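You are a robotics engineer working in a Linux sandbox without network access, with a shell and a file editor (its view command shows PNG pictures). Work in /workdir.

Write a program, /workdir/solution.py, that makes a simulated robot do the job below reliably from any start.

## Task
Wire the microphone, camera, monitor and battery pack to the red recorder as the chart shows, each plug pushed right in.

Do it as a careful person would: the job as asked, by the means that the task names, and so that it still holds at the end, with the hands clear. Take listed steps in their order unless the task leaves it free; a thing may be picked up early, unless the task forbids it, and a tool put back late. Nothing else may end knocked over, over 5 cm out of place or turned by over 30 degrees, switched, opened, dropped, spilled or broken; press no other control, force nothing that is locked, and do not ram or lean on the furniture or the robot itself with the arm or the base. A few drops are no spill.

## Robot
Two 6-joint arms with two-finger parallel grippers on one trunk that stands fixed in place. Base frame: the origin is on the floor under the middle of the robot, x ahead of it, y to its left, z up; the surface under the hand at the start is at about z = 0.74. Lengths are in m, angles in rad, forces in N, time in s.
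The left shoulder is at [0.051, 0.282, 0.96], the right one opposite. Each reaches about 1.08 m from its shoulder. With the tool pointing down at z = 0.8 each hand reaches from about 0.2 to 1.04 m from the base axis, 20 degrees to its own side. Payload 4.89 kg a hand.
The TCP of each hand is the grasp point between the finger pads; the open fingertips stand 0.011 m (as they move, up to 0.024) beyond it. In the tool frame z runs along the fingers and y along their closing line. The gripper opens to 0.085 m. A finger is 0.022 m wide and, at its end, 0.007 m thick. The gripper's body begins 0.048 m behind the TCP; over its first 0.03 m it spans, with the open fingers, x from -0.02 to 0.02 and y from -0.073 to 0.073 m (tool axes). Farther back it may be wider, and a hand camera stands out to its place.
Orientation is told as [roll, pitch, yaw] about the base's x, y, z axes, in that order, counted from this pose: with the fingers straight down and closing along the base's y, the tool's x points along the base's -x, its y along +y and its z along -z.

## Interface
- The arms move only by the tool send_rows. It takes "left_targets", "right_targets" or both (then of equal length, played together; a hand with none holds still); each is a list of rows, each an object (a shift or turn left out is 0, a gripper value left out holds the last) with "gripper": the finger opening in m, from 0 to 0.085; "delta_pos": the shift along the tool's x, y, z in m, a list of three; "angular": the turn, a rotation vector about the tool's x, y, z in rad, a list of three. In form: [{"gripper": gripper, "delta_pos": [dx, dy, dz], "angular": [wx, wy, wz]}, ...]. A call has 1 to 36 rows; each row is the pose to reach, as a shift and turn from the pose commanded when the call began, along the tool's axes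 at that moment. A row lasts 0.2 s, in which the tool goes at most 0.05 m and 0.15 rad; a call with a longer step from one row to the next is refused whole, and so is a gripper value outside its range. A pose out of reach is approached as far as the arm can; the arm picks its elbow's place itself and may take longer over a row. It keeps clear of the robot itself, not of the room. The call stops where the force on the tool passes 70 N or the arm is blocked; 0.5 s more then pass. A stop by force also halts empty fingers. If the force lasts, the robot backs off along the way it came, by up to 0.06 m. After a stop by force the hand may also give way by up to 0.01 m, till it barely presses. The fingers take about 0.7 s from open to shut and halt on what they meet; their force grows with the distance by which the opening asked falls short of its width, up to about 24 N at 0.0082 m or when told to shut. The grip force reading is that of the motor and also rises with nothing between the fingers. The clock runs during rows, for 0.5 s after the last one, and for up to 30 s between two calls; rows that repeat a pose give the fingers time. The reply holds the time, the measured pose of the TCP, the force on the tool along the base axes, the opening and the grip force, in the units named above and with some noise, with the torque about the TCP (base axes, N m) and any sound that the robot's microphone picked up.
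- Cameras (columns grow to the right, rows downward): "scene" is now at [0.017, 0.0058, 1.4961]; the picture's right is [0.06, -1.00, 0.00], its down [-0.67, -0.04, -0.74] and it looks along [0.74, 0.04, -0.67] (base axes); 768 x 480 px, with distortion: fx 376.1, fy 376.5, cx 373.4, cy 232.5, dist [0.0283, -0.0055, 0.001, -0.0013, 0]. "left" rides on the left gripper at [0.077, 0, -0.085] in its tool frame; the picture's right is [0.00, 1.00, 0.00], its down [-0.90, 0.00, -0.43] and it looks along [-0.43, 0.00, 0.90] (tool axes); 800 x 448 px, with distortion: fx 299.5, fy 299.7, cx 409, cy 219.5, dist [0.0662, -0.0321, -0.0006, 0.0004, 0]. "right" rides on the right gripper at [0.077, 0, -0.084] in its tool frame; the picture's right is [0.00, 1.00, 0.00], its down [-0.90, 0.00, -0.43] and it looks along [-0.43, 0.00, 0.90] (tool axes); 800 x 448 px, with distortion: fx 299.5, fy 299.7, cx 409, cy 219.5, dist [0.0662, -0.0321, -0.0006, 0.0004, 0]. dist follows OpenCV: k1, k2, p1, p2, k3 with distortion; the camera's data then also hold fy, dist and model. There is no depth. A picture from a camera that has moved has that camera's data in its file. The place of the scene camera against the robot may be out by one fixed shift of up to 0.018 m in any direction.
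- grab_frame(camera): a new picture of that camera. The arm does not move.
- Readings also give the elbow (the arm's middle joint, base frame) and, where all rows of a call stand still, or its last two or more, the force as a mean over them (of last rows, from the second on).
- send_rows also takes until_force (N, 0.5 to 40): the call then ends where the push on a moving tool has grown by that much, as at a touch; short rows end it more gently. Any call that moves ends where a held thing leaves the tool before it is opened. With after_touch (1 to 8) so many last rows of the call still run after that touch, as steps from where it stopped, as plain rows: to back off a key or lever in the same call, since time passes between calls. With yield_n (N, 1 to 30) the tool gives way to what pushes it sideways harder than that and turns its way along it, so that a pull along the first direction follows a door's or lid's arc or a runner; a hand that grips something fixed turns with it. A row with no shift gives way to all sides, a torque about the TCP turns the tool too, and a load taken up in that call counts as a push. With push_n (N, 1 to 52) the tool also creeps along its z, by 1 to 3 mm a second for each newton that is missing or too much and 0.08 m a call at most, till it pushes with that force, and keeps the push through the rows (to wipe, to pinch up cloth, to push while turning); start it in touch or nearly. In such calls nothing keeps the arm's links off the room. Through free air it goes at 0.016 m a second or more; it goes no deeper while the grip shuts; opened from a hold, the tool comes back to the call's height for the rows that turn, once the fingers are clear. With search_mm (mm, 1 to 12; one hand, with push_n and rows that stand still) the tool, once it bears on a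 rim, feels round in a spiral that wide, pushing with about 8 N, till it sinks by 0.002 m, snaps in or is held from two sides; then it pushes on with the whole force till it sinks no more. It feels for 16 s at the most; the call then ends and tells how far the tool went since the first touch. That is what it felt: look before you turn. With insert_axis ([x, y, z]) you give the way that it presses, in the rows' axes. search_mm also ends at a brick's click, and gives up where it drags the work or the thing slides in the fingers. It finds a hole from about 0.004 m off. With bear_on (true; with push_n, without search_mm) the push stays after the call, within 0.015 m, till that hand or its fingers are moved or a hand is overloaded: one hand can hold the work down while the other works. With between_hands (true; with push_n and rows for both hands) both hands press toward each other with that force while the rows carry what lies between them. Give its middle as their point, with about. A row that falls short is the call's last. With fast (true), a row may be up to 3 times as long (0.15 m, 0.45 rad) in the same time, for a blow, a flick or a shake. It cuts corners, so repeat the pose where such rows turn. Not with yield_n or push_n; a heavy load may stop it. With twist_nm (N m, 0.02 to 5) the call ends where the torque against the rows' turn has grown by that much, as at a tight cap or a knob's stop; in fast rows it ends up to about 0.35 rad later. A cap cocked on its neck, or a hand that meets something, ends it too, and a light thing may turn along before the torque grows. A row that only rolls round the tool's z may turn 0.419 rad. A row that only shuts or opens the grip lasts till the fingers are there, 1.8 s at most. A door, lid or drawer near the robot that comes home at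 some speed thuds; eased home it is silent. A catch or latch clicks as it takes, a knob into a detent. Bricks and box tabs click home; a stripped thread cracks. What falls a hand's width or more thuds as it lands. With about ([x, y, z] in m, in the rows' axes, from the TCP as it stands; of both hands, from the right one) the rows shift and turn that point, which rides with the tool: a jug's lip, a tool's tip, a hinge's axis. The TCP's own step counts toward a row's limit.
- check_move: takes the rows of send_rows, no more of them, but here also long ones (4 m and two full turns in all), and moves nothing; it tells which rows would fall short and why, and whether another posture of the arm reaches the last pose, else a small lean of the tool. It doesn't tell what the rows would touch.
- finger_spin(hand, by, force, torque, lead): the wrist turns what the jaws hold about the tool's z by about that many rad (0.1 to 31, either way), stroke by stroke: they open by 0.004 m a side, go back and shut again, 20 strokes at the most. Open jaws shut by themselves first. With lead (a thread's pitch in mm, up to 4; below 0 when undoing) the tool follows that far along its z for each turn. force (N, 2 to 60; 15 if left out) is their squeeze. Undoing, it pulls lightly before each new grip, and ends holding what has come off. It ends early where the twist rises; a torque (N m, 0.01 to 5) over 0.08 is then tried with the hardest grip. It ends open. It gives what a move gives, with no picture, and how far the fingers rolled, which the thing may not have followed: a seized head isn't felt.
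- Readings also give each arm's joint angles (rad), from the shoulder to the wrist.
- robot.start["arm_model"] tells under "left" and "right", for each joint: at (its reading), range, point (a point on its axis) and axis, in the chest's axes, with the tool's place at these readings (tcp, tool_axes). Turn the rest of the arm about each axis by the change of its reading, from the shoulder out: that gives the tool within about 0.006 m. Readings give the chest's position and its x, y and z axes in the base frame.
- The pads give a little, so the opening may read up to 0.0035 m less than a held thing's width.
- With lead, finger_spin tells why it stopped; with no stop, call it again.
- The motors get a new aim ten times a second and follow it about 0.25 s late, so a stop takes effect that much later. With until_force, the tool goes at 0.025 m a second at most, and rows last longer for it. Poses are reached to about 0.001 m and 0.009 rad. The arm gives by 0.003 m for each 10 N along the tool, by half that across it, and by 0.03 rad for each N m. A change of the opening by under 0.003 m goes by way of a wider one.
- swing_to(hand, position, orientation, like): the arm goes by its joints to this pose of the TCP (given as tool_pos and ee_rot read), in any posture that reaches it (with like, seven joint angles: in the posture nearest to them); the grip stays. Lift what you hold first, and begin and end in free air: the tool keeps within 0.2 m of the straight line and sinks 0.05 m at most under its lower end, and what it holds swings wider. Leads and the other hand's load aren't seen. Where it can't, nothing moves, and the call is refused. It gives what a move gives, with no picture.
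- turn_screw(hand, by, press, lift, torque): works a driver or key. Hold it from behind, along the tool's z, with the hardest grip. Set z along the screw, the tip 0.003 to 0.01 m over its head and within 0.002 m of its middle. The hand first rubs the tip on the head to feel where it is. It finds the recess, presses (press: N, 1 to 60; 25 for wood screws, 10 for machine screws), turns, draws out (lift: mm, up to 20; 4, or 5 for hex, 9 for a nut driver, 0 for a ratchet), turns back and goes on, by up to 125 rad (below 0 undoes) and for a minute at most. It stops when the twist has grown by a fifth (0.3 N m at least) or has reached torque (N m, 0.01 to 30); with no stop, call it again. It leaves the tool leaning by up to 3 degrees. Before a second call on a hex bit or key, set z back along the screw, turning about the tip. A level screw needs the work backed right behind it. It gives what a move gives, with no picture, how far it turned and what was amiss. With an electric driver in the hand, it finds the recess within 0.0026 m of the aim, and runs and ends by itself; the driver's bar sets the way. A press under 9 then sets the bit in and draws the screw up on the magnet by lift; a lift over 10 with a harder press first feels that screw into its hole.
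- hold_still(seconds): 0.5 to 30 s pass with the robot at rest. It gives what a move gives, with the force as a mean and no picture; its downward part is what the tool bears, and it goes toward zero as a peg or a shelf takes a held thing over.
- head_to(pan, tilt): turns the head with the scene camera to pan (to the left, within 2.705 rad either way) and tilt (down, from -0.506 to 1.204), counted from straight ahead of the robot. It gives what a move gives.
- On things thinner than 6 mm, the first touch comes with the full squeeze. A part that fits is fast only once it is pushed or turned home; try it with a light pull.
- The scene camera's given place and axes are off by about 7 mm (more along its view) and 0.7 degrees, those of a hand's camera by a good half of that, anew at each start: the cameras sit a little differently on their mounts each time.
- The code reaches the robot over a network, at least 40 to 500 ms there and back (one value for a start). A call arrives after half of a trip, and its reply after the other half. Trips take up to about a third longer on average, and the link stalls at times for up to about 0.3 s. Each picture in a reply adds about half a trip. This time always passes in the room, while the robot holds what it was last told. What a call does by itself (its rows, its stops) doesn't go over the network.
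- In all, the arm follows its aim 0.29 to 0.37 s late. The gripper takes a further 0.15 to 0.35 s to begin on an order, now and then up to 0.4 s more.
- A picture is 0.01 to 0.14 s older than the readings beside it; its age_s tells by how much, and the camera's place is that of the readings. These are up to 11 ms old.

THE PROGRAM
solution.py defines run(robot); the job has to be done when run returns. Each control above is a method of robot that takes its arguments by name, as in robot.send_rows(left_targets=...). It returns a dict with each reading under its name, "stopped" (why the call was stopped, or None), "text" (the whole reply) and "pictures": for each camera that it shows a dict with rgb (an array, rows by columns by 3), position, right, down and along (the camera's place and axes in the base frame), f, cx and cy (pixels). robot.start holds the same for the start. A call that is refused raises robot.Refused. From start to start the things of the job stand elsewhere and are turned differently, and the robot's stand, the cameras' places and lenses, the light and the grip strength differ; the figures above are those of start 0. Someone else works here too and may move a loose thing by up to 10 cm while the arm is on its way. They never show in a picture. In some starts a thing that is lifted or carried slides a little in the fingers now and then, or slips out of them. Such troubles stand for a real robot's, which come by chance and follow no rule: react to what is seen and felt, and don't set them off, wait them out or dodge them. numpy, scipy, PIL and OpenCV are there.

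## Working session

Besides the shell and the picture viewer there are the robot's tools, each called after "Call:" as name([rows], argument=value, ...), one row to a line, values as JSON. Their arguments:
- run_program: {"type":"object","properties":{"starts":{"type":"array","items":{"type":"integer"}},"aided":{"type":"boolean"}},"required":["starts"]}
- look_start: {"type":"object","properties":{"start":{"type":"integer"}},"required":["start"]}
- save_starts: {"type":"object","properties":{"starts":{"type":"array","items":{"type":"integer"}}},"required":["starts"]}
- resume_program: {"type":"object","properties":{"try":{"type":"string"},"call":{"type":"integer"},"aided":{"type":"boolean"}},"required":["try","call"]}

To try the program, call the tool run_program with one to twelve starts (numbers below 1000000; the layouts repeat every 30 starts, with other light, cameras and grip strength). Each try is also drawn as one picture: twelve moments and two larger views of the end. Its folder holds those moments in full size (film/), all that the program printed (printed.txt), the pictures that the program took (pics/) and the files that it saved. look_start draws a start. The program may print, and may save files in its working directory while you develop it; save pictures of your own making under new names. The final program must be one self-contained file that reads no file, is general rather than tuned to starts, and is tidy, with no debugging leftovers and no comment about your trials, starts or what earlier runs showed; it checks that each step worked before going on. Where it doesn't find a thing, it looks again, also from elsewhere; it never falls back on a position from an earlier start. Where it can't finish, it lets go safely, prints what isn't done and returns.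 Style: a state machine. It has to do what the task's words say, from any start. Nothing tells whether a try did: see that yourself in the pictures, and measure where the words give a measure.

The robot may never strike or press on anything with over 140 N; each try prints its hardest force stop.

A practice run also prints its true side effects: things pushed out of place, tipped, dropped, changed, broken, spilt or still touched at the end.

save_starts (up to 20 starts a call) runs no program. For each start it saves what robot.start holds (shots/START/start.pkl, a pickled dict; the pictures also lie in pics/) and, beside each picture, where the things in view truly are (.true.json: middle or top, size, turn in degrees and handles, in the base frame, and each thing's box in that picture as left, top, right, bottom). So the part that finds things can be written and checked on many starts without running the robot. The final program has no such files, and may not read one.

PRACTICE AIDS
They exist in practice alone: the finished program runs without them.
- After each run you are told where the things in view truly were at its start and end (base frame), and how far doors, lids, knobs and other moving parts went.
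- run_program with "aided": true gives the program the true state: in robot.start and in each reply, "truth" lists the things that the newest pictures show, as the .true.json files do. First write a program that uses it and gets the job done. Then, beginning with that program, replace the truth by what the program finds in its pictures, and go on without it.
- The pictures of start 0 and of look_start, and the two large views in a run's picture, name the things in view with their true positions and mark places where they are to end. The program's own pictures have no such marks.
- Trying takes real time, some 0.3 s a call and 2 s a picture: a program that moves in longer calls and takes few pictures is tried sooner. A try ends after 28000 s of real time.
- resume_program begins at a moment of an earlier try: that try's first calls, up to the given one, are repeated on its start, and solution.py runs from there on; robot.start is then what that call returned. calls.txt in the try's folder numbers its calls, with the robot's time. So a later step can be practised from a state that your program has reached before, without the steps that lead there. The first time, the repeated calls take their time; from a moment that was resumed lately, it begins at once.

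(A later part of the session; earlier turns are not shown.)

```bash
cd /workdir; cat src/g1_plan.py src/g2_scene.py
```

```text
# ----------------------------------------------------------------------- grasps

HOVER, STAND_OFF = 0.07, 0.035
HOPELESS = 100
# The pitch is the angle from the plug's axis to the fingers.  A plug that is to be
# wired must sit square in the pads, and the hand must clear the socket's device.
FOR_WIRING = dict(pitches=range(25, 66, 10), yaws=(-10, 0, 10), rolls=(-7, 0, 7), flips=(0,))
FOR_SHIFTING = dict(pitches=range(40, 131, 10), yaws=(-20, -10, 0, 10, 20),
                    rolls=range(-30, 31, 6), flips=(0, 1))
FOR_PINCHING = dict(pitches=range(60, 121, 15), yaws=(-15, 0, 15), rolls=(-10, 0, 10), flips=(0, 1))


@dataclass
class Grasp:
    """One way, or a stack of ways, to take a plug."""
    tool: Pose      # where the fingers close
    held: Pose      # the plug in tool axes once the pads have squared it up
    width: float    # what the fingers close on
    opening: float  # of the fingers before that
    roll: float     # of the fingers about the plug, as they close
    cost: float

    def __getitem__(self, index):
        return Grasp(*(value[index] for value in vars(self).values()))

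    def best(self):
        return self[np.argmin(self.cost)]


def fingertip_drop(R, opening):
    """How far the fingers' lowest corner lies below the middle between their ends."""
    return 0.011 * np.abs(R[..., 2, 0]) + (opening / 2 + 0.007) * np.abs(R[..., 2, 1])


def pose_cost(hand, poses, tool, obstacles):
    """A cost that is small where the hand is within reach and well clear of everything."""
    centres, radii, room = arm_balls(hand, poses, tool)
    gap = obstacles.clearance(centres, radii)
    return (4 * nearness(gap, 0.006) + 4 * nearness(room, 0.004) + HOPELESS * ((gap < 0) | (room < 0.002))
            + 4 * pressing(obstacles.cable_clearance(centres, radii), 0.008))


def grasp_options(hand, plug, widths, obstacles, best_pitch, pitches, yaws, rolls, flips):
    """Grasps across a plug, whose widths are given along its y and its x."""
    quarter, *angles, flip = combinations(range(4), pitches, yaws, rolls, flips)
    sides = plug.R @ turn(UP, quarter * np.pi / 2)
    usable = (sides[:, 2, 0] > -0.3) & (np.abs(sides[:, 2, 1]) < 0.75)
    quarter, flip, sides = quarter[usable], flip[usable], sides[usable]
    pitch, yaw, roll = np.radians(angles)[:, usable]
    leaning = turn(LEFT, -pitch) @ turn(UP, flip * np.pi)
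    R = sides @ turn(AHEAD, yaw) @ turn(UP, roll) @ leaning
    width = np.where(quarter % 2, widths[1], widths[0])
    opening = width + 0.009 + 0.002 * np.round((0.02 * np.abs(yaw) + 0.008 * np.abs(roll)) / 0.002)
    tips = plug.p + (sides @ np.column_stack([0.011 * np.abs(np.cos(pitch)) - 0.0055, 0 * pitch,
                                              0.003 * np.cos(pitch)])[..., None])[..., 0]
    lift = np.maximum(TABLE + 0.001 + fingertip_drop(R, opening) - tips[:, 2], 0)
    tool = Pose(tips + np.outer(lift, UP) - FINGERTIP * R[..., 2], R)
    centre = (tool.inverse() @ plug).p * [1, 0, 1]
    held = Pose(centre, np.swapaxes(leaning, 1, 2) @ turn(UP, -quarter * np.pi / 2))
    cost = (np.abs(np.degrees(pitch) - best_pitch) / 12 + (yaw / 0.13) ** 2 + (roll / 0.13) ** 2
            + HOPELESS * (lift > 0.013) + flip)
    for size in np.unique(opening):
        these = opening == size
        fingers = np.vstack([finger_balls(size) - [0, 0, back, 0] for back in (0, 0.007, 0.02)])
        fingers = tool[these].points(fingers[:, :3]), fingers[:, 3]
        gap = obstacles.clearance(*fingers, table=False)
        cost[these] += 30 * nearness(gap, 0.0015) + HOPELESS * (gap < 0)
        cost[these] += 10 * ramp(obstacles.cable_clearance(*fingers), 0.0, -0.005)
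        cost[these] += pose_cost(hand, tool[these], body_balls(size), obstacles)
        cost[these] += pose_cost(hand, tool[these].shifted(-STAND_OFF * R[these, :, 2]),
                                 hand_balls(size), obstacles) / 4
    return Grasp(tool, held, width, opening, roll, cost)


def pinch_options(hand, plug, cable, obstacles):
    """For each of some places on the cable behind a plug, the best grasp on the cable there."""
    grasps = [grasp_options(hand, place, (CABLE, CABLE), obstacles, 90, **FOR_PINCHING).best()
              for place in trace_cable(cable, plug)]
    return [replace(grasp, held=grasp.tool.inverse() @ plug,
                    cost=grasp.cost + 6 + 50 * distance(grasp.tool.p, plug.p)) for grasp in grasps]


def carrying(grasp, kind):
    """Balls for the hand with a plug in it."""
    return np.vstack([hand_balls(grasp.width), placed(grasp.held, plug_balls(kind))])


def wrist_roll(hand, poses):
    return Posture(hand, poses.p, poses.R[..., 2]).roll_of(poses.R)


def plan_insertion(hand, grasp, socket, room, obstacles, other_end):
    """The best way round for a held plug to sit in a socket: its cost and the plug's turn."""
    spins = np.radians((0, 180) if LEADS[socket.colour].flat else range(0, 360, 15))
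    tool = room.seated(socket, spins) @ grasp.held.inverse()
    opening = grasp.width + 0.009
    fingers = tool.points(finger_balls(opening)[:, :3]), finger_balls(opening)[:, 3]
    cost = pose_cost(hand, tool, body_balls(opening), obstacles)
    cost += 4 * nearness(obstacles.clearance(*fingers), 0.002)
    cost += pose_cost(hand, tool.shifted(HOVER * UP), hand_balls(opening), obstacles) / 2
    cost += 0.6 * np.abs(wrist_roll(hand, tool) - wrist_roll(hand, stack([grasp.tool])))
    # The cable should fall away from the hand, not over it.
    away = unit(level(other_end - room.mouth(socket).p))
    cost += 3 * ramp(-unit(level(tool.R[..., 2])) @ away, -0.5, 1) ** 2
    return cost.min(), spins[np.argmin(cost)]


def laying(grasp, plug, spots):
    """Tool poses that put a plug, taken with this grasp, down at the spots."""
    R = spots.R @ frame(plug.R[:, 2], UP + 1e-6 * AHEAD).T @ grasp.tool.R
    tool = Pose(spots.p - (R @ grasp.held.p[:, None])[..., 0], R)
    tips = tool.p + FINGERTIP * R[..., 2]
    lift = np.maximum(TABLE + 0.002 + fingertip_drop(R, grasp.opening) - tips[..., 2], 0.001)
    return tool.shifted(lift[..., None] * UP)


# --------------------------------------------------------------------- planning

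# A pose of the left hand (x, y, z, then degrees about x, y and z); the right mirrors it.
PARK = (0.58, 0.36, 1.03, 0, 0, 0)


def station(hand, values, origin=(0, 0, 0)):
    return tilted(hand, values[:3], *values[3:]).shifted(origin)


def parked_arm(hand):
    return arm_at(hand, station(hand, PARK), hand_balls(0))


@dataclass
class Move:
    """What a hand is to do with a plug: put it in a socket, or else lay it down at a spot."""
    hand: str
    colour: str
    plug: Pose
    grasp: Grasp
    cost: float = 0.0
    socket: Socket = None
    spin: float = 0.0
    spot: Pose = None

    def likeness(self, other):
        """0 for another plug or purpose, 1 for the same, and 2 if the grasp is the same too."""
        if (self.colour != other.colour or (self.socket is None) != (other.socket is None)
                or distance(self.plug.p, other.plug.p) > 0.12):
            return 0
        return 1 + int(angle_between(self.grasp.tool.R, other.grasp.tool.R) < 0.15)


def cheapest(moves):
    return min(moves, key=lambda move: move.cost, default=None)


def least_cost(moves):
    return min((move.cost for move in moves), default=np.inf)


@dataclass
class Scene:
    """What the last look showed, and which sockets have their plugs."""
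    room: Room
    plugged: dict = field(default_factory=dict)   # by socket, the turn of its plug
    doubted: list = field(default_factory=list)   # sockets whose plugs may have come loose
    cables: dict = field(default_factory=dict)    # by colour, places on the lead
    loose: dict = field(default_factory=dict)     # by colour, poses of the loose plugs

    def open_sockets(self, colour=None):
        return [socket for socket in SOCKETS
                if socket not in self.plugged and colour in (None, socket.colour)]

    def other_end(self, colour, plug):
        ends = [self.room.seated(socket) for socket in WIRING[colour] if socket in self.plugged]
        ends = [end.p for end in ends + self.loose[colour] if distance(end.p, plug.p) > 0.012]
        return ends[0] if ends else plug.p - 0.3 * plug.R[:, 2]

    def obstacles(self, other_arm, colour=None, plug=None):
        """All that is in a hand's way, but for a colour's whole lead or the plug to be taken."""
        def counts(its_colour, places, reach):
            if its_colour != colour:
                return np.ones(np.shape(places)[:-1], bool)
            return distance(places, plug.p) > reach if plug else np.zeros(np.shape(places)[:-1], bool)

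        balls = [other_arm + [0, 0, 0, 0.025]]
        stem = [(0, 0, z, CABLE / 2) for z in (-0.028, -0.036, -0.044)]
        for socket, spin in self.plugged.items():
            seated = self.room.seated(socket, spin)
            if not plug or distance(seated.p, plug.p) > 0.012:
                balls.append(placed(seated, np.vstack([plug_balls(LEADS[socket.colour]), stem])))
        # Loose plugs may be brushed, as they slide aside.
        balls += [placed(other, plug_balls(LEADS[its_colour])) - [0, 0, 0, 0.003] for its_colour in LEADS
                  for other in self.loose[its_colour] if counts(its_colour, other.p, 0.012)]
        cables = [places[counts(its_colour, places, 0.13)] for its_colour, places in self.cables.items()]
        return Obstacles(self.room.boxes(), np.vstack(balls), np.vstack(cables))

    # ---- keeping up with what is seen

    def update(self, sights, pops):
        """Find the cables and loose plugs anew; gives how many plugs have left their sockets."""
        before = len(self.plugged)
        for colour, places in find_cables(sights, self.room).items():
            self.cables[colour] = places[places[:, 3] > 0.7, :3]
            filled = [socket for socket in WIRING[colour] if socket in self.plugged]
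            empty = [socket for socket in filled if not self.shows_plug(socket)]
            for socket in set(filled) - set(empty):
                places = places[distance(places[:, :3], self.room.seated(socket).p) > 0.04]
            wanted = 2 - len(filled)
            plugs = find_plugs(sights, colour, places, wanted + len(empty))
            if pops or len(plugs) > wanted:
                self.plugged = {key: spin for key, spin in self.plugged.items() if key not in empty}
            self.loose[colour] = plugs[:len(self.open_sockets(colour))]
        return before - len(self.plugged)

    def shows_plug(self, socket):
        """Whether a lead of the right colour is seen to rise from a socket."""
        x, y, z = (self.cables[socket.colour] - self.room.seated(socket).p).T
        return np.any((z > -0.005) & (z < 0.08) & (np.hypot(x, y) < 0.008 + 0.35 * z))

    def all_seen(self):
        return all(len(self.loose[colour]) == len(self.open_sockets(colour)) for colour in LEADS)

    def guess_lead(self, move):
        """Until the next look, take a lead that was just moved to arch to its other end."""
        colour = move.colour
        self.cables[colour] = np.zeros((0, 3))
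        if move.socket in self.plugged:
            others = [socket for socket in WIRING[colour] if socket != move.socket]
            a = self.room.seated(move.socket).p
            b = self.room.seated(others[0]).p if others[0] in self.plugged else self.other_end(colour, move.plug)
            rise = 0.15 if others[0] in self.plugged else 0.03
            t = np.linspace(0.05, 0.95, 40)[:, None]
            self.cables[colour] = a + t * t * (3 - 2 * t) * (b - a) + 3 * t * (1 - t) * (
                (1 - t) * 0.15 + t * rise) * UP
        self.loose[colour] = []

    # ---- choosing the next move

    def tasks(self):
        """The open sockets in their order, each with the loose plug that is meant for it."""
        meant = {}
        for colour, (recorder, device) in WIRING.items():
            sockets, place = self.open_sockets(colour), self.room.mouth(device).p
            plugs = sorted(self.loose[colour], key=lambda plug: -distance(plug.p, place))
            if len(plugs) < len(sockets):
                sockets = sorted(sockets, key=lambda socket: sum(
                    distance(plug.p, self.room.mouth(socket).p) for plug in plugs))
            meant.update(zip(sockets, plugs))
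        return [(socket, meant[socket]) for socket in SOCKETS if socket in meant]

    def plan(self, history):
        """The first plug in the order that can be wired well, or else brought to where it can."""
        def priced(moves, delay):
            for move in moves:
                move.cost += delay + 3 * sum(move.likeness(earlier) ** 1.3 for earlier in history)
            return moves

        moves, waiting = [], self.open_sockets()
        flat_waits = any(socket.device == "recorder" and LEADS[socket.colour].flat for socket in waiting)
        for socket, plug in self.tasks():
            crowds = flat_waits and socket.device == "recorder" and not LEADS[socket.colour].flat
            delay = 8 * waiting.index(socket) + 15 * (socket.colour != waiting[0].colour) + 30 * crowds
            if delay < least_cost(moves):
                moves += priced(self.plan_wiring(plug, socket), delay)
            if delay + 20 < least_cost(moves):
                moves += priced(self.plan_shifts(plug, socket), delay)
        if least_cost(moves) > 2 * HOPELESS:
            raise Trouble("no loose plug is seen within reach")
        return cheapest(moves)

    def grasps(self, hand, colour, plug, other_arm, best_pitch, options):
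        return grasp_options(hand, plug, (LEADS[colour].width, THICK),
                             self.obstacles(other_arm, colour, plug), best_pitch, **options)

    def plan_wiring(self, plug, socket):
        """Moves that take a plug straight to its socket."""
        colour, moves = socket.colour, []
        for hand in HANDS:
            other_arm = parked_arm(OTHER[hand])
            grasps = self.grasps(hand, colour, plug, other_arm, 45, FOR_WIRING)
            obstacles, other_end = self.obstacles(other_arm, colour), self.other_end(colour, plug)
            insertions = {}
            for k in np.flatnonzero(grasps.cost < 50)[np.argsort(grasps.cost[grasps.cost < 50])]:
                grasp = grasps[k]
                way = tuple(grasp.held.R.round(2).flat)
                if way not in insertions:
                    insertions[way] = plan_insertion(hand, grasp, socket, self.room, obstacles, other_end)
                cost, spin = insertions[way]
                if cost < HOPELESS:
                    moves.append(Move(hand, colour, plug, grasp, grasp.cost + cost, socket, spin))
        return moves

    def plan_press(self, socket):
        """A move that takes hold of a plug in its socket, to push it home again, or None."""
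        plug = self.room.seated(socket, self.plugged[socket])
        grasps = {hand: self.grasps(hand, socket.colour, plug, parked_arm(OTHER[hand]), 45, FOR_WIRING).best()
                  for hand in HANDS}
        return cheapest(Move(hand, socket.colour, plug, grasp, grasp.cost, socket, self.plugged[socket])
                        for hand, grasp in grasps.items() if grasp.cost < 50)

    def plan_shifts(self, plug, socket):
        """Moves that lay a plug, taken by its body or its cable, where it can be wired from."""
        colour, moves = socket.colour, []
        for hand in HANDS:
            other_arm = parked_arm(OTHER[hand])
            grasps = [self.grasps(hand, colour, plug, other_arm, 80, FOR_SHIFTING).best()]
            if grasps[0].cost > 8:
                grasps += pinch_options(hand, plug, self.cables[colour],
                                        self.obstacles(other_arm, colour, plug))
            moves += [Move(hand, colour, plug, grasp, grasp.cost) for grasp in grasps if grasp.cost < 60]
        moves = sorted(moves, key=lambda move: move.cost)[:2]
        for move in moves:
            cost, move.spot = self.best_spot(move, socket)
            move.cost = 12 + 0.7 * move.cost + cost
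        return [move for move in moves if move.cost < HOPELESS]

    def best_spot(self, move, socket):
        """Where to lay a plug so that it is easy to wire from there, and the cost of doing both."""
        colour, plug, kind = move.colour, move.plug, LEADS[move.colour]
        around = self.obstacles(parked_arm(OTHER[move.hand]), colour)
        other_end = self.other_end(colour, plug)
        dx, dy, swing = combinations(np.arange(-0.2, 0.21, 0.02), np.arange(-0.21, 0.22, 0.03),
                                     np.radians(range(-100, 101, 20)))
        spots = Pose(np.column_stack([plug.p[0] + dx, plug.p[1] + dy, TABLE + THICK / 2 + 0 * dx]),
                     turn(UP, yaw_of(plug.R[:, 2]) + swing) @ frame(AHEAD, UP))
        span = distance(spots.p, other_end)
        cost = 15 * np.hypot(dx, dy) + 0.5 * np.abs(swing)
        cost += HOPELESS * (distance(spots.p, plug.p) + 0.06 * np.abs(swing) < 0.025)
        # The cable is springy: the plug stays put if it points away from the other end, well out.
        cost += 3 * (1 - np.sum(spots.R[..., 2] * unit(level(spots.p - other_end)), 1))
        cost += 15 * np.maximum(0.7 * kind.length - span, 0)
        cost += 200 * np.maximum(span - max(kind.length - 0.07, distance(plug.p, other_end)), 0)
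        margin = spots.points([(0, 0, z) for z in (-0.04, -0.015, 0.015)]), 0.02
        cost += 4 * nearness(around.clearance(*margin, table=False), 0.006)
        cost += 2 * pressing(around.cable_clearance(*margin), 0.005)
        cost += HOPELESS * (spots.p[:, 0] < self.room.chart.p[0] - 0.3)
        few = np.argsort(cost)[:400]
        spots, cost = spots[few], cost[few]
        body = body_balls(kind.width + 0.009)
        cost += pose_cost(move.hand, laying(move.grasp, plug, spots), body, around)
        retake = spots @ Pose(np.array([0.019, 0, -0.0145]), turn(LEFT, -np.pi / 4))
        rough = np.minimum(*(pose_cost(hand, retake.shifted(0.015 * AHEAD), body,
                                       self.obstacles(parked_arm(OTHER[hand]), colour)) for hand in HANDS))
        few = np.argsort(cost + rough)[:6]
        others = [other for other in self.loose[colour] if distance(other.p, plug.p) > 0.012]
        later = replace(self, cables={**self.cables, colour: np.zeros((0, 3))},
                        loose={**self.loose, colour: others})
        totals = [cost[k] + min(least_cost(later.plan_wiring(spots[k], socket)), HOPELESS) for k in few]
        return min(totals), spots[few[np.argmin(totals)]]
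```

```bash
cd /workdir; cat src/g3_snags.py src/f_robot.py; cat dev/dbg.py
```

```text
# ------------------------------------------------------ leads that are caught

# Ways for a held plug: ahead and outward from a snag's origin, height over the table,
# and the plug's heading in degrees from outward round toward the robot.
ROUND_CHART = [(-0.015, 0.25, 0, 25), (-0.032, 0.225, 0, 70), (-0.034, 0.195, 0, 105),
               (-0.032, 0.16, 0, 125), (-0.03, 0.12, 0.01, 135), (-0.03, 0.07, 0.01, 135),
               (-0.03, 0.2, 0.004, 40)]
OUT_OF_CHART = [(-0.015, 0.25, 0.002, 15), (-0.03, 0.242, 0.016, 30), (-0.07, 0.20, 0.02, 70),
                (-0.11, 0.14, 0.035, 80), (-0.16, 0.07, 0.07, 80), (-0.24, 0.02, 0.09, 85),
                (-0.34, 0, 0.10, 90), (-0.46, 0, 0.10, 90)]
OUT_OF_DEVICE = [(0.01, 0.075, 0.016, -35), (0.06, 0.045, 0.02, -65), (0.09, 0, 0.04, -85),
                 (0.09, -0.06, 0.12, -90), (0.07, -0.12, 0.20, -90), (0.05, -0.16, 0.28, -90)]


@dataclass
class Snag:
    """A lead that is caught under a thing: one hand holds the thing, the other draws the lead out."""
    colour: str
    thing: str
    hand: str            # that pulls
    plug: Pose
    origin: Pose
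    way: list
    holds: np.ndarray    # places at which the thing may be held, the best first
    press: float         # how far the holding hand goes on after its touch
    far_plug: Pose = None   # the other end, if it must first be led round the chart's corner


def ends_of(plugs):
    return dict(zip(HANDS, sorted(plugs, key=lambda plug: -plug.p[1])))


def device_snags(scene):
    """Leads that lie straight, and yet across a device's footprint."""
    for colour, plugs in scene.loose.items():
        if len(plugs) < 2 or distance(plugs[0].p, plugs[1].p) < LEADS[colour].length + 0.02:
            continue
        ends = ends_of(plugs)
        line = np.linspace(ends["left"].p, ends["right"].p, 100)
        for name, pose in scene.room.devices.items():
            _, half_u, _, half_v, _ = SOLIDS[name][0]
            u, v, _ = pose.local(line).T
            under = np.minimum(half_u - np.abs(u), half_v - np.abs(v))
            if under.max() > 0.012:
                depth = (half_v - v)[under > 0]
                hand = "left" if depth[0] > depth[-1] else "right"
                corner = pose.points([(-SIDE[hand] * half_u, half_v, 0)])[0]
                origin = Pose(corner, pose.R @ turn(UP, np.pi / 2))
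                yield Snag(colour, name, hand, ends[hand], origin, OUT_OF_DEVICE,
                           pose.points([(0, 0.012 - half_v, FACE[name])]), 0.004)


def chart_snags(scene, sights):
    """Leads with an end at the chart's foot and a stretch that is not seen in front of it."""
    chart, half = scene.room.chart, CHART_WIDTH / 2
    strip, shape = chart @ Pose(np.array([-half, -0.12, 0.002]), np.eye(3)), (420, 124)
    u = 0.001 * np.arange(shape[0]) - half
    for colour, plugs in scene.loose.items():
        if len(plugs) < 2 or max(chart.local(plug.p)[1] for plug in plugs) < -0.012:
            continue
        tints, weights = 0, 1e-3
        for sight in sights:
            laid, weight = sight.view.on_plane(sight.tints[colour], strip, 0.001, shape)
            free, depth = lay(sight.depth, sight.view.homography(strip, 0.001), shape, cv2.INTER_NEAREST)
            tints, weights = tints + laid * weight * (depth < free), weights + weight * (depth < free)
        ends = ends_of(plugs)
        left, right = (chart.local(ends[hand].p)[0] for hand in HANDS)
        hidden = u[((tints / weights).max(0) < 0.6) & (u > left + 0.02) & (u < right - 0.02)]
        if len(hidden) < 25:
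            continue
        margins = {"left": half + hidden[3], "right": half - hidden[-4]}
        both = max(margins.values()) < 0.045
        hand = "left" if both else min(margins, key=margins.get)
        holds = chart_panel(chart).points([(SIDE[hand] * across, 0.04, 0)
                                           for across in np.arange(-0.03, 0.13, 0.015)])
        yield Snag(colour, "chart", hand, ends[hand], chart @ Pose(np.zeros(3), turn(UP, np.pi / 2)),
                   OUT_OF_CHART, holds, 0.0, ends[OTHER[hand]] if both else None)


def plan_hold(hand, places, obstacles):
    """A pose for the shut fingers on one of the places, leaning away from the other hand."""
    rank, lean, bearing, roll = combinations(range(len(places)), np.radians(range(30, 61, 5)),
                                             np.radians(range(-30, 61, 10)), np.arange(4) * np.pi / 2)
    z = np.column_stack([np.sin(lean) * np.cos(bearing), -SIDE[hand] * np.sin(lean) * np.sin(bearing),
                         -np.cos(lean)])
    poses = Pose(places[np.int32(rank)] - FINGERTIP * z, frame(z, -AHEAD) @ turn(UP, roll))
    cost = 0.3 * rank + z[:, 2] + np.abs(z[:, 1] + 0.3 * SIDE[hand])
    cost += pose_cost(hand, poses, body_balls(0), obstacles)
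    cost += HOPELESS * (arm_balls(hand, poses.shifted(0.015 * z), body_balls(0))[2] < 0.003)
    if cost.min() > HOPELESS:
        raise Trouble(f"the {hand} hand finds no place to hold")
    return poses[np.argmin(cost)]


def waypoint(move, origin, point, obstacles, last):
    """A tool pose that has the held plug at a point of a way, leaning no more than it must."""
    ahead, out, height, heading = point
    side = SIDE[move.hand]
    swing = yaw_of(origin.R[:, 0]) + side * np.radians(90 + heading) - yaw_of(move.plug.R[:, 2])
    x, y, yaw = np.radians(combinations(range(-48, 49, 6), range(-48, 49, 6), range(-90, 91, 15)))
    R = (Rotation.from_rotvec(np.column_stack([x, y, 0 * x])).as_matrix() @ turn(UP, swing + yaw)
         @ move.plug.R @ move.grasp.held.R.T)
    tips = origin.points([(ahead, side * out, height + 0.002)]) + np.outer(
        fingertip_drop(R, move.grasp.width), UP)
    poses = Pose(tips - FINGERTIP * R[..., 2], R)
    centres, radii, room = arm_balls(move.hand, poses, body_balls(move.grasp.width))
    cost = 3 * np.hypot(x, y) + np.abs(yaw) + 0.5 * angle_between(R, last.R)
    cost += nearness(obstacles.clearance(centres, radii) - 0.008, 0.006) + nearness(room - 0.004, 0.002)
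    return poses[np.argmin(cost)]


# -------------------------------------------------------------------- the robot

class Arms:
    """Moves the hands along paths in the base frame, and keeps the readings and sounds."""

    def __init__(self, robot):
        self.robot, self.reading = robot, robot.start
        self.snaps = self.pops = 0   # a plug snaps as it goes home and pops as it comes loose

    def listen(self, reply):
        heard = str(reply.get("heard"))
        self.snaps += heard.count("snap")
        self.pops += heard.count("pop")
        return reply

    def picture(self, hand):
        return self.listen(self.robot.grab_frame(camera=hand))["pictures"][hand]

    def pose(self, hand):
        R = Rotation.from_euler("xyz", self.reading[f"{hand}_ee_rot"]).as_matrix() @ FINGERS_DOWN
        return Pose(np.array(self.reading[f"{hand}_tool_pos"], float), R)

    def opening(self, hand):
        return self.reading[f"{hand}_gripper_width"]

    def force(self, hand):
        return np.linalg.norm(self.reading[f"{hand}_ft_force"])

    def send(self, rows, **options):
        targets = {f"{hand}_targets": hand_rows for hand, hand_rows in rows.items()}
        try:
            self.reading = self.listen(self.robot.send_rows(**targets, **options))
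        except self.robot.Refused as refusal:
            raise Trouble(f"a move was refused: {refusal}") from refusal
        return self.reading["stopped"]

    def rows_to(self, hand, poses, opening):
        steps = self.pose(hand).inverse() @ poses
        rows = [{"delta_pos": p.tolist(), "angular": w.tolist()}
                for p, w in zip(steps.p, Rotation.from_matrix(steps.R).as_rotvec())]
        return rows if opening is None else [dict(row, gripper=opening) for row in rows]

    def follow(self, paths, opening=None, pace=1.0, settle=0, **options):
        """Play dense paths, one a hand; returns why the move stopped, or None."""
        progress = {hand: np.r_[0, np.cumsum(rows_between(path))] for hand, path in paths.items()}
        count = max(1, int(np.ceil(max(s[-1] for s in progress.values()) / pace / 0.93)))
        shares = np.minimum(np.arange(1, count + settle + 1) / count, 1)
        for part in np.array_split(shares, int(np.ceil(len(shares) / 36))):
            poses = {hand: path_at(path, progress[hand], part) for hand, path in paths.items()}
            stopped = self.send({hand: self.rows_to(hand, poses[hand], opening) for hand in paths},
                                **options)
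            if stopped:
                return stopped
        for hand, path in paths.items():
            if distance(self.pose(hand).p, path.p[-1]) > 0.015:
                return f"the {hand} hand fell short"
        return None

    def line(self, hand, *goals, **options):
        return self.follow({hand: straight_path(self.pose(hand), *goals)}, **options)

    def line_exactly(self, hand, goal, **options):
        """A straight move, followed up until the readings agree with the goal."""
        stopped = self.line(hand, goal, settle=1, **options)
        for _ in range(2):
            if stopped or distance(self.pose(hand).p, goal.p) < 0.0008:
                break
            stopped = self.line(hand, goal, settle=1)
        return stopped

    def grip(self, hand, opening):
        self.send({hand: [{"gripper": opening}]})
        return self.opening(hand)

    def shift(self, hand, step, **options):
        return self.line(hand, self.pose(hand).shifted(step), **options)

    def feel_down(self, hand, push, search):
        """Press what is held straight down, feeling round for a hole; tells whether it snapped in."""
        snaps = self.snaps
        self.send({hand: [{}] * 5}, push_n=push, search_mm=search,
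                  insert_axis=(self.pose(hand).R.T @ -UP).tolist())
        return self.snaps > snaps


def path_at(path, progress, shares):
    index = np.interp(shares * progress[-1], progress + 1e-9 * np.arange(len(progress)),
                      np.arange(len(progress)))
    index[shares >= 1] = len(progress) - 1
    low = np.minimum(index.astype(int), len(progress) - 2)
    t = index - low
    a, b = path[low], path[low + 1]
    rotation = Rotation.from_matrix(np.swapaxes(a.R, 1, 2) @ b.R).as_rotvec()
    return Pose(a.p + t[:, None] * (b.p - a.p), a.R @ turn(rotation, t))



# ======== development only
import pickle,time,os
np.set_printoptions(precision=3,suppress=True,linewidth=200)
_T0=time.time(); _N=[0]; _J=[None]; _CAP=3400; _STOP=None; _ALL=[s for p in WIRING.values() for s in p]; RELIEF=0.01
class _Abort(BaseException): pass
def _mm(v): return np.round(1000*np.asarray(v),1)
def _save(name,obj):
    _N[0]+=1; pickle.dump(obj,open(f'{_N[0]:03d}_{name}.pkl','wb'))
def _plain(o):
    if isinstance(o,Pose): return ('P',np.array(o.p),np.array(o.R))
    if isinstance(o,Socket): return ('S',_ALL.index(o))
    if isinstance(o,dict): return {_plain(k):_plain(v) for k,v in o.items()}
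    if isinstance(o,(list,set)): return [_plain(v) for v in o]
    if isinstance(o,(Room,Scene,Mount,Move,Grasp,Snag)): return ('O',type(o).__name__,_plain(o.__dict__))
    return o
def _unplain(o):
    if isinstance(o,tuple) and o and isinstance(o[0],str):
        if o[0]=='P': return Pose(o[1],o[2])
        if o[0]=='S': return _ALL[o[1]]
        if o[0]=='O':
            x=object.__new__(globals()[o[1]]); x.__dict__.update(_unplain(o[2]))
            if o[1]=='Scene' and isinstance(x.plugged,list): x.plugged={s:0.0 for s in x.plugged}; x.doubted=[]
            return x
    if isinstance(o,dict): return {_unplain(k):_unplain(v) for k,v in o.items()}
    if isinstance(o,list): return [_unplain(v) for v in o]
    return o
class _Robot:
    def __init__(s,r): s.r=r; s.start=r.start; s.Refused=r.Refused; s.calls=0; s.pics=[]; s.heard=[]
    def send_rows(s,**k):
        s.calls+=1; o=s.r.send_rows(**k)
        h='left' if 'left_targets' in k else 'right'; st=(o['stopped'] or '').replace('; the commanded pose is now the measured one','')[:95]
        if o.get('heard'): s.heard.append(o['heard'])
        _F.write(f"{s.calls} t{o.get('clock',0):.0f} {h[0]} n{len(k[h+'_targets'])} {' '.join(f'{a[:5]}={b}' for a,b in k.items() if 'targ' not in a and 'axis' not in a)} p{_mm(o[h+'_tool_pos'])} F{np.array(o[h+'_ft_force']).round(1)} T{np.linalg.norm(o[h+'_ft_torque']):.2f} w{o[h+'_gripper_width']:.4f} {(o.get('heard') or '').upper()} {st} {[v for a,v in o.items() if 'went' in a] or ''}\n"); _F.flush()
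        return o
    def grab_frame(s,camera):
        s.calls+=1; o=s.r.grab_frame(camera=camera); p=dict(o['pictures'][camera]); p['rgb']=cv2.imencode('.jpg',np.asarray(p['rgb'],np.uint8),[1,98,cv2.IMWRITE_JPEG_SAMPLING_FACTOR,cv2.IMWRITE_JPEG_SAMPLING_FACTOR_444])[1]
        if o.get('heard'): _log('HEARD AT PICTURE',o['heard'])
        s.pics.append((camera,p,{k:v for k,v in _J[0].arms.reading.items() if k not in('pictures','text','truth','arm_model')},o.get('truth'))); return o
def _log(*a): _F.write(' '.join(str(x) for x in a)+'\n'); _F.flush()
def _truth(r,name):
    T={tuple(t['centre']) for p in r.pics for t in (p[3] or []) if t['name']==name}; return np.array(list(T)).reshape(-1,3)
def _wrap(name):
    f=getattr(Job,name)
    def g(self):
        if name=='choose' and time.time()-_T0>_CAP: print('TIME CAP'); raise _Abort
        if name=='take' and _STOP=='snags': raise _Abort
        r=self.arms.robot; r.pics=[]; t=time.time(); c=time.process_time(); before=_plain(dict(mounts=self.mounts,scene=self.scene,move=self.move,snag=self.snag,history=self.history,calls=r.calls,reading={k:v for k,v in self.arms.reading.items() if k not in('pictures','text','truth','arm_model')}))
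        _log(f'== {name} (call {r.calls})')
        try: return f(self)
        except Trouble as e: _log('TROUBLE',e); print(f'[{_N[0]+1}]',end=' '); raise
        finally:
            _save(name,dict(before=before,after=_plain(dict(mounts=self.mounts,scene=self.scene,move=self.move,snag=self.snag)),pics=r.pics)) if r.pics or name in('choose','let_go','recover') else None
            m=self.move; sc=self.scene
            if name in('choose','take_caught') and m: _log('   plan',m.hand,m.colour,m.socket or ('shift',_mm(m.spot.p-m.plug.p) if m.spot else '',m.spot.R[:,2].round(1) if m.spot else ''),f'cost {m.grasp.cost:.1f}/{m.cost:.1f} pitch {np.degrees(np.arccos(m.grasp.held.R[2,2])):.0f} roll {np.degrees(m.grasp.roll):.0f} plug',_mm(m.plug.p),m.plug.R[:,2].round(2),'w',m.grasp.width)
            if name in('look','survey') and sc and sc.loose:
                for col in LEADS:
                    T=_truth(r,col+' plug')
                    _log('  ',col,len(sc.cables[col]),'in',2-len(sc.open_sockets(col)),[(_mm(p.p).round().tolist(),round(float(np.degrees(np.arcsin(p.R[2,2])))),round(float(np.degrees(np.arcsin(p.R[2,1])))),_mm(min(T-p.p,key=np.linalg.norm)).round().tolist() if len(T) else '') for p in sc.loose[col]])
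                if self.snags: _log('   snags',[(s.colour,s.thing,s.hand,bool(s.far_plug)) for s in self.snags])
                if sc.doubted: _log('   DOUBTED',len(sc.doubted))
            if name=='aim' and m and m.socket:
                P=self.arms.pose(m.hand)@m.grasp.held; T=_truth(r,m.colour+' plug'); k=LEADS[m.colour]
                _log('   inhand err',_mm(min(P.local(T),key=np.linalg.norm)-[0,0,(k.tip-RELIEF)/2]) if len(T) else '','mouth moved',_mm(sc.room.mouth(m.socket).p-_unplain(before['scene']).room.mouth(m.socket).p))
            _log(f'   {name} took {time.time()-t:.0f}s cpu {time.process_time()-c:.0f}s file {_N[0]}')
    g.__name__=name; setattr(Job,name,g)
for _n in ('survey','look','choose','take','aim','insert','press_again','lay_down','let_go','recover','finish','take_caught','lead_round','hold_thing','draw_out'):
    if hasattr(Job,_n): _wrap(_n)
_fd=find_device
def find_device(views,name,*a):
    o=_fd(views,name,*a)
    if len(views)==1 or o[1]<0.3: _log('   device',name,len(views),round(o[1],2))
    return o
def run(robot):
    global _F
    _F=open('log.txt','w'); r=_Robot(robot); j=_J[0]=Job(r)
    try: j.run()
    except _Abort: pass
    finally: print('plugged',len(j.scene.plugged) if j.scene else None,'setbacks',j.setbacks,'calls',r.calls,[h for h in r.heard if h!='snap'],f'real {time.time()-_T0:.0f}s cpu {time.process_time():.0f}s')
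```

```bash
cd /workdir; cat src/h_job.py
```

```text
# ------------------------------------------------------------ the state machine

# Poses for taking pictures, given as PARK is.
SURVEY = [(0.68, 0.28, 1.02, 0, 0, 0), (0.78, 0.20, 1.0, 0, 0, 75), (0.80, 0.14, 1.0, -25, 0, 0),
          (0.87, 0.24, 1.0, 0, -25, -35), (0.82, 0.32, 1.0, 0, 0, -80), (0.66, 0.32, 1.0, 0, 22, -20)]
# These are counted from the chart's foot.
LOOKS = [(-0.18, 0.22, 1.01, -20, 5, 20), (-0.06, 0.30, 1.01, -5, -30, -85),
         (-0.30, 0.17, 1.02, -10, -25, -5)]
MORE_LOOKS = [(-0.04, 0.17, 1.0, -25, -30, -80), (-0.17, 0.36, 1.0, 0, -10, -50),
              (-0.27, 0.15, 1.0, -5, -15, -15)]
SETBACKS = 40      # troubles and shifts of plugs, in all
SNAG_TRIES = 3
PULL_LIMIT = 30


def expect(stopped):
    if stopped:
        raise Trouble(f"a move was stopped: {stopped}")


class Job:
    """Each state is a method that does one step, checks it and returns the next state."""

    def __init__(self, robot):
        self.arms, self.rng = Arms(robot), np.random.default_rng(0)
        self.mounts = self.scene = self.move = self.snag = None
        self.snags, self.snag_tries = [], {}
        self.held = {}        # by hand, the move whose plug is in its fingers
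        self.history = []     # the moves that put no plug into its socket
        self.setbacks = 0
        self.troubles = 0     # since the last move that went well

    def run(self):
        state = self.survey
        while state and self.setbacks < SETBACKS + 4:
            try:
                state = state()
            except Trouble as trouble:
                print(f"{state.__name__}: {trouble}")
                self.setbacks += 1
                self.troubles += 1
                state = self.recover
        missing = self.scene.open_sockets() if self.scene else SOCKETS
        print("Not done: " + ", ".join(map(str, missing)) if missing else "All four leads are wired.")

    # ---- looking

    def arm(self, hand):
        return arm_at(hand, self.arms.pose(hand), hand_balls(self.arms.opening(hand)))

    def view(self, hand):
        pose = self.arms.pose(hand)
        view = View(hand, self.arms.picture(hand), pose, self.arms.opening(hand),
                    np.vstack([arm_at(hand, pose, np.zeros((0, 4))), self.arm(OTHER[hand])]))
        return view.calibrate(self.mounts[hand]) if self.mounts else view

    def tour(self, stations, origin=(0, 0, 0)):
        """Take both hands through poses high over the table, with a picture at each."""
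        views = []
        for values in stations:
            aside = self.rng.uniform((-0.04, -0.02, 0), (0, 0.02, 0.02)) * (self.troubles > 1)
            paths = {hand: straight_path(self.arms.pose(hand), station(hand, values, origin + aside))
                     for hand in HANDS}
            expect(self.arms.follow(paths, opening=0.0, settle=1))
            views += [self.view(hand) for hand in HANDS]
        return views

    def read_leads(self, views):
        """Find the leads in the views; a pop that no empty socket explains puts all plugs in doubt."""
        scene, sights = self.scene, [Sight(view, self.scene.room) for view in views]
        if scene.update(sights, self.arms.pops) < self.arms.pops:
            scene.doubted = list(scene.plugged)
        self.arms.pops = 0
        self.snags = [] if scene.plugged else [*device_snags(scene), *chart_snags(scene, sights)]

    # ---- moving

    def obstacles(self, hand, colour=None, plug=None):
        return self.scene.obstacles(self.arm(OTHER[hand]), colour, plug)

    def travel(self, hand, goal, tool, obstacles, opening=None, tether=None):
        """Go by a clear route; close to cables go by feel, and turn back if one catches."""
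        arms = self.arms
        path = find_route(hand, arms.pose(hand), goal, tool, obstacles, self.rng, tether)
        if path is None:
            raise Trouble(f"no clear way for the {hand} hand")
        wary = maximum_filter1d(obstacles.cable_clearance(*arm_balls(hand, path, tool)[:2]) < 0.005, 13)
        cuts = np.unique(np.r_[0, np.flatnonzero(np.diff(wary)), len(wary) - 1])
        for first, last in zip(cuts, cuts[1:]):
            feel = {"until_force": min(4 + 2 * self.troubles, 20)} if wary[last] else {}
            stopped = arms.follow({hand: path[first:last + 1]}, opening, settle=1, **feel)
            if stopped:
                reached = first + np.argmin(distance(path.p[first:last + 1], arms.pose(hand).p))
                arms.follow({hand: path[max(reached, 1)::-1]}, pace=0.7)
                expect(stopped)

    def travel_empty(self, hand, goal):
        if distance(self.arms.pose(hand).p, goal.p) > 0.01:
            self.travel(hand, goal, hand_balls(self.arms.opening(hand)), self.obstacles(hand))

    def carry(self, move, goal):
        kind, other_end = LEADS[move.colour], self.scene.other_end(move.colour, move.plug)
        slack = max(kind.length - 0.08, *(distance(end.p + FINGERTIP * end.R[:, 2], other_end)
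                                          for end in (goal, self.arms.pose(move.hand))))
        self.travel(move.hand, goal, carrying(move.grasp, kind),
                    self.obstacles(move.hand, move.colour), tether=(other_end, slack))
        self.check_hold(move)

    def back_off(self, hand):
        """Draw an empty hand back along its fingers, as far as there is room."""
        pose = self.arms.pose(hand)
        poses = pose.shifted(-np.outer(np.arange(0, 0.061, 0.01), pose.R[:, 2]))
        centres, radii, room = arm_balls(hand, poses, body_balls(self.arms.opening(hand)))
        gap = self.obstacles(hand).clearance(centres, radii)
        free = np.cumprod((room >= min(room[0], 0.003)) & (gap >= min(gap[0], 0.005) - 0.001))
        self.arms.line(hand, poses[free.sum() - 1], pace=0.4)

    def withdraw(self, hand):
        """Take an empty hand up to where it begins to look."""
        if self.arms.pose(hand).p[2] < 0.99:
            self.back_off(hand)
        self.travel_empty(hand, station(hand, LOOKS[0], level(self.scene.room.chart.p)))

    # ---- handling a plug

    def check_hold(self, move):
        if self.arms.opening(move.hand) < min(move.grasp.width, THICK) - 0.004:
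            raise Trouble(f"the {move.colour} plug is not in the fingers")

    def reach_for(self, move):
        """Bring the open fingers before the plug, and see that it still lies there."""
        hand, grasp = move.hand, move.grasp
        self.travel(hand, grasp.tool.shifted(-STAND_OFF * grasp.tool.R[:, 2]), hand_balls(grasp.opening),
                    self.obstacles(hand, move.colour, move.plug), grasp.opening)
        plug = confirm_plug(Sight(self.view(hand), self.scene.room), move.colour, move.plug)
        if plug is None and not any(move.likeness(earlier) for earlier in self.history[-1:]):
            raise Trouble(f"the {move.colour} plug is not where it was seen")
        if plug and grasp.width > CABLE:
            grasp.tool, move.plug = plug @ move.plug.inverse() @ grasp.tool, plug

    def close_on(self, move):
        """Put the fingers round the plug and close them."""
        arms, hand, grasp = self.arms, move.hand, move.grasp
        along = grasp.tool.R[:, 2]
        expect(arms.line_exactly(hand, grasp.tool.shifted(-0.02 * along)))
        arms.line(hand, grasp.tool, until_force=5, settle=1)
        if distance(arms.pose(hand).p, grasp.tool.p) > 0.004:
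            raise Trouble("the fingers met something on their way to the plug")
        shallow = abs(grasp.roll) > 0.2 or grasp.width == CABLE
        if shallow:
            arms.grip(hand, grasp.width + 0.005)
            arms.shift(hand, -0.006 * UP, until_force=3)
        self.held[hand] = move
        for _ in range(2):
            if arms.grip(hand, 0.0) < grasp.width + 0.0007 or not shallow:
                break
            arms.grip(hand, arms.opening(hand) + 0.0035)
            arms.shift(hand, 0.005 * along, until_force=5)
        else:
            arms.grip(hand, 0.0)
        self.check_hold(move)
        if arms.opening(hand) > LEADS[move.colour].width + 0.005:
            raise Trouble(f"the fingers hold more than the {move.colour} plug")
        grasp.held = Pose((arms.pose(hand).inverse() @ move.plug).p * [1, 0, 1], grasp.held.R)

    def learn_seat(self, move):
        """Tell from the opening how a flat plug sits in the fingers."""
        grasp, width = move.grasp, self.arms.opening(move.hand)
        flat = LEADS[move.colour].width
        if abs(width - grasp.width) > 0.005:
            grasp.held = Pose(grasp.held.p, grasp.held.R @ turn(UP, np.pi / 2))
            grasp.width = flat + THICK - grasp.width
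            cost, move.spin = plan_insertion(move.hand, grasp, move.socket, self.scene.room,
                                             self.obstacles(move.hand, move.colour),
                                             self.scene.other_end(move.colour, move.plug))
            if cost > 30:
                raise Trouble(f"the {move.colour} plug sits the wrong way in the fingers")
        elif grasp.width == flat:
            askew = np.clip((width - flat) / 0.0063, 0, abs(grasp.roll)) * np.sign(grasp.roll)
            grasp.held = Pose(grasp.held.p, grasp.held.R @ turn(UP, -askew))

    def tool_for_socket(self, height):
        move = self.move
        return (self.scene.room.seated(move.socket, move.spin) @ move.grasp.held.inverse()).shifted(height * UP)

    def put_down(self, move, goal):
        self.carry(move, goal.shifted(0.02 * UP))
        self.arms.line(move.hand, goal, until_force=4)

    def release(self, hand):
        move = self.held.pop(hand)
        self.arms.grip(hand, max(self.arms.opening(hand), move.grasp.width) + 0.01)
        self.scene.guess_lead(move)

    def drag(self, move, way):
        """Draw a held plug along a way in short steps, minding the pull."""
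        arms, hand = self.arms, move.hand
        for point in way:
            start = arms.pose(hand)
            goal = waypoint(move, self.snag.origin, point, self.obstacles(hand, move.colour), start)
            path, steps = straight_path(start, goal), int(distance(start.p, goal.p) / 0.05) + 1
            for step in range(1, steps + 1):
                arms.line(hand, path[40 * step // steps], pace=0.35)
                self.check_hold(move)
                if arms.force(hand) > PULL_LIMIT:
                    raise Trouble(f"the {move.colour} lead is stuck fast")

    # ---- the states

    def survey(self):
        """Calibrate the cameras and find the devices, the chart and the leads."""
        self.mounts = self.scene = None
        views = self.tour(SURVEY)
        self.mounts, features = find_mounts(views)
        views = [view.calibrate(self.mounts[view.hand]) for view in views]
        devices = {name: locate(views, name, on_table(0.83, -0.03, -np.pi / 2), (0.55, 0.2))
                   for name in FACE}
        self.scene = Scene(Room(find_chart(views, features, devices["recorder"]), devices))
        self.read_leads(views)
        return self.choose if self.scene.all_seen() else self.look

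    def look(self):
        """Find the devices, the cables and the loose plugs as they are now."""
        room, views = self.scene.room, []
        for stations in (LOOKS, MORE_LOOKS):
            views += self.tour(stations, level(room.chart.p))
            for name, pose in room.devices.items():
                room.devices[name] = locate(views, name, pose, (0.13, 0.13))
            self.read_leads(views)
            if self.scene.all_seen():
                break
        return self.choose

    def choose(self):
        """Pick the next plug, the hand for it and the way to hold it."""
        scene = self.scene
        self.move = self.snag = None
        if self.setbacks >= SETBACKS:
            return self.finish
        while scene.doubted and not self.move:
            socket = scene.doubted.pop()
            self.move = scene.plan_press(socket) if socket in scene.plugged else None
        if self.move:
            return self.press_again
        if not scene.open_sockets():
            return self.finish
        for snag in self.snags:
            tries = self.snag_tries.get((snag.colour, snag.thing), 0)
            if tries < SNAG_TRIES:
                self.snag, self.snag_tries[snag.colour, snag.thing] = snag, tries + 1
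                return self.take_caught
        self.move = scene.plan(self.history)
        return self.take

    def take(self):
        """Take the plug and lift it."""
        move = self.move
        self.travel_empty(OTHER[move.hand], station(OTHER[move.hand], PARK))
        self.reach_for(move)
        self.close_on(move)
        expect(self.arms.shift(move.hand, 0.03 * UP, pace=0.4))
        self.check_hold(move)
        if not move.socket:
            return self.lay_down
        if LEADS[move.colour].flat:
            self.learn_seat(move)
        return self.aim

    def aim(self):
        """Carry the plug over its socket, and see from close by where the socket is."""
        move, room = self.move, self.scene.room
        name = move.socket.device
        self.carry(move, self.tool_for_socket(HOVER))
        pose, fit = find_device([self.view(move.hand)], name, room.devices[name], (0.13, 0.13))
        if fit > DEVICE_FIT:
            before, room.devices[name] = room.mouth(move.socket), pose
            if distance(room.mouth(move.socket).p, before.p) > 0.015:
                raise Trouble(f"the {name} has moved")
        return self.insert

    def insert(self):
        """Feel the plug into its socket and push until it snaps home."""
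        arms, move = self.arms, self.move
        above = self.tool_for_socket(LEADS[move.colour].tip + 0.008)
        for search in (4, 6):
            expect(arms.line_exactly(move.hand, above, pace=0.6))
            for push in (16, 20):
                if arms.feel_down(move.hand, push, search):
                    self.scene.plugged[move.socket] = move.spin
                    return self.let_go
                self.check_hold(move)
            pops = arms.pops
            arms.shift(move.hand, (above.p[2] + 0.005 - arms.pose(move.hand).p[2]) * UP, pace=0.3)
            arms.pops = pops
        raise Trouble(f"the {move.socket} did not go in")

    def press_again(self):
        """Take hold of a plug that may have come loose in its socket, and push it home."""
        move = self.move
        self.travel_empty(OTHER[move.hand], station(OTHER[move.hand], PARK))
        self.reach_for(move)
        self.close_on(move)
        if self.arms.feel_down(move.hand, 16, 2):
            self.scene.doubted = []
        return self.let_go

    def lay_down(self):
        """Put the held plug on the table at the spot that was chosen for it."""
        move = self.move
        self.put_down(move, laying(move.grasp, move.plug, move.spot))
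        self.history.append(move)
        self.setbacks += 1
        return self.let_go

    def let_go(self):
        """Open the fingers and draw the hand back and up."""
        hand, self.move, self.troubles = self.move.hand, None, 0
        self.release(hand)
        self.withdraw(hand)
        return self.survey if self.snag else self.look

    def plan_pull(self, hand, plug, other_arm, pitch):
        colour = self.snag.colour
        grasps = self.scene.grasps(hand, colour, plug, other_arm, pitch, FOR_SHIFTING)
        moves = [Move(hand, colour, plug, grasps[k], grasps.cost[k]) for k in np.argsort(grasps.cost)[:30]]
        for move in moves:
            move.cost += 3 * sum(move.likeness(earlier) for earlier in self.history)
        if least_cost(moves) > HOPELESS:
            raise Trouble(f"the caught {colour} lead is out of reach")
        return cheapest(moves)

    def take_caught(self):
        """Take the plug by which a caught lead is to be drawn out."""
        snag, other = self.snag, OTHER[self.snag.hand]
        self.move = move = self.plan_pull(snag.hand, snag.plug, parked_arm(other), 90)
        socket = next(socket for socket, plug in self.scene.tasks() if plug is snag.plug)
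        _, move.spot = self.scene.best_spot(move, socket)
        self.travel_empty(other, station(other, PARK))
        self.reach_for(move)
        self.close_on(move)
        move.grasp.tool = self.arms.pose(move.hand).shifted(0.001 * UP)
        self.arms.line(move.hand, move.grasp.tool)
        return self.lead_round if snag.far_plug else self.hold_thing

    def lead_round(self):
        """While one hand anchors its end, the other works the far end out along the chart's foot."""
        arms, snag = self.arms, self.snag
        hand = OTHER[snag.hand]
        far = self.plan_pull(hand, snag.far_plug, self.arm(snag.hand), 105)
        self.reach_for(far)
        self.close_on(far)
        anchor = arms.pose(snag.hand)
        slack = abs(snag.origin.local(anchor.p + FINGERTIP * anchor.R[:, 2])[1]) - CHART_WIDTH / 2 - 0.022
        arms.shift(snag.hand, -SIDE[snag.hand] * slack * snag.origin.R[:, 1], until_force=3)
        self.drag(far, ROUND_CHART)
        self.release(hand)
        self.back_off(hand)
        return self.hold_thing

    def hold_thing(self):
        """Set the free hand's shut fingers on the thing under which the lead is caught."""
        arms, snag = self.arms, self.snag
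        hand = OTHER[snag.hand]
        hold = plan_hold(hand, snag.holds, self.obstacles(hand))
        along = hold.R[:, 2]
        self.travel(hand, hold.shifted(-0.04 * along), hand_balls(0), self.obstacles(hand), 0.0)
        if not arms.line(hand, hold.shifted(0.012 * along), until_force=6) and arms.force(hand) < 2:
            raise Trouble(f"the {snag.thing} was not felt")
        if snag.press:
            arms.shift(hand, snag.press * along, pace=0.1)
        return self.draw_out

    def draw_out(self):
        """Pull the lead out from under the thing that the other hand holds."""
        snag, move = self.snag, self.move
        other = OTHER[move.hand]
        self.arms.line(move.hand, move.grasp.tool, pace=0.4)
        self.drag(move, snag.way)
        if self.arms.force(move.hand) > 5:
            raise Trouble(f"the {snag.colour} lead is still caught")
        self.snag_tries[snag.colour, snag.thing] = SNAG_TRIES
        self.scene.cables[snag.colour] = np.zeros((0, 3))
        self.back_off(other)
        self.travel_empty(other, station(other, PARK))
        return self.lay_down

    def recover(self):
        """After trouble: put back what is held, get clear and look anew."""
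        arms = self.arms
        if self.move:
            self.history.append(self.move)
        self.move = None
        if not self.scene:
            return self.survey
        for hand, move in reversed(list(self.held.items())):
            if arms.opening(hand) > 0.002 and distance(arms.pose(hand).p, move.grasp.tool.p) > 0.005:
                try:
                    self.put_down(move, move.grasp.tool)
                except Trouble:
                    arms.shift(hand, (TABLE - arms.pose(hand).p[2]) * UP, until_force=4)
            self.release(hand)
        for hand in sorted(HANDS, key=lambda hand: -arms.pose(hand).p[2]):
            self.withdraw(hand)
        return self.survey if self.snag else self.look

    def finish(self):
        """Take both hands clear; a plug that pops meanwhile is seen to."""
        for hand in HANDS:
            self.travel_empty(hand, station(hand, PARK))
        return self.look if self.arms.pops and self.setbacks < SETBACKS else None


def run(robot):
    Job(robot).run()
```

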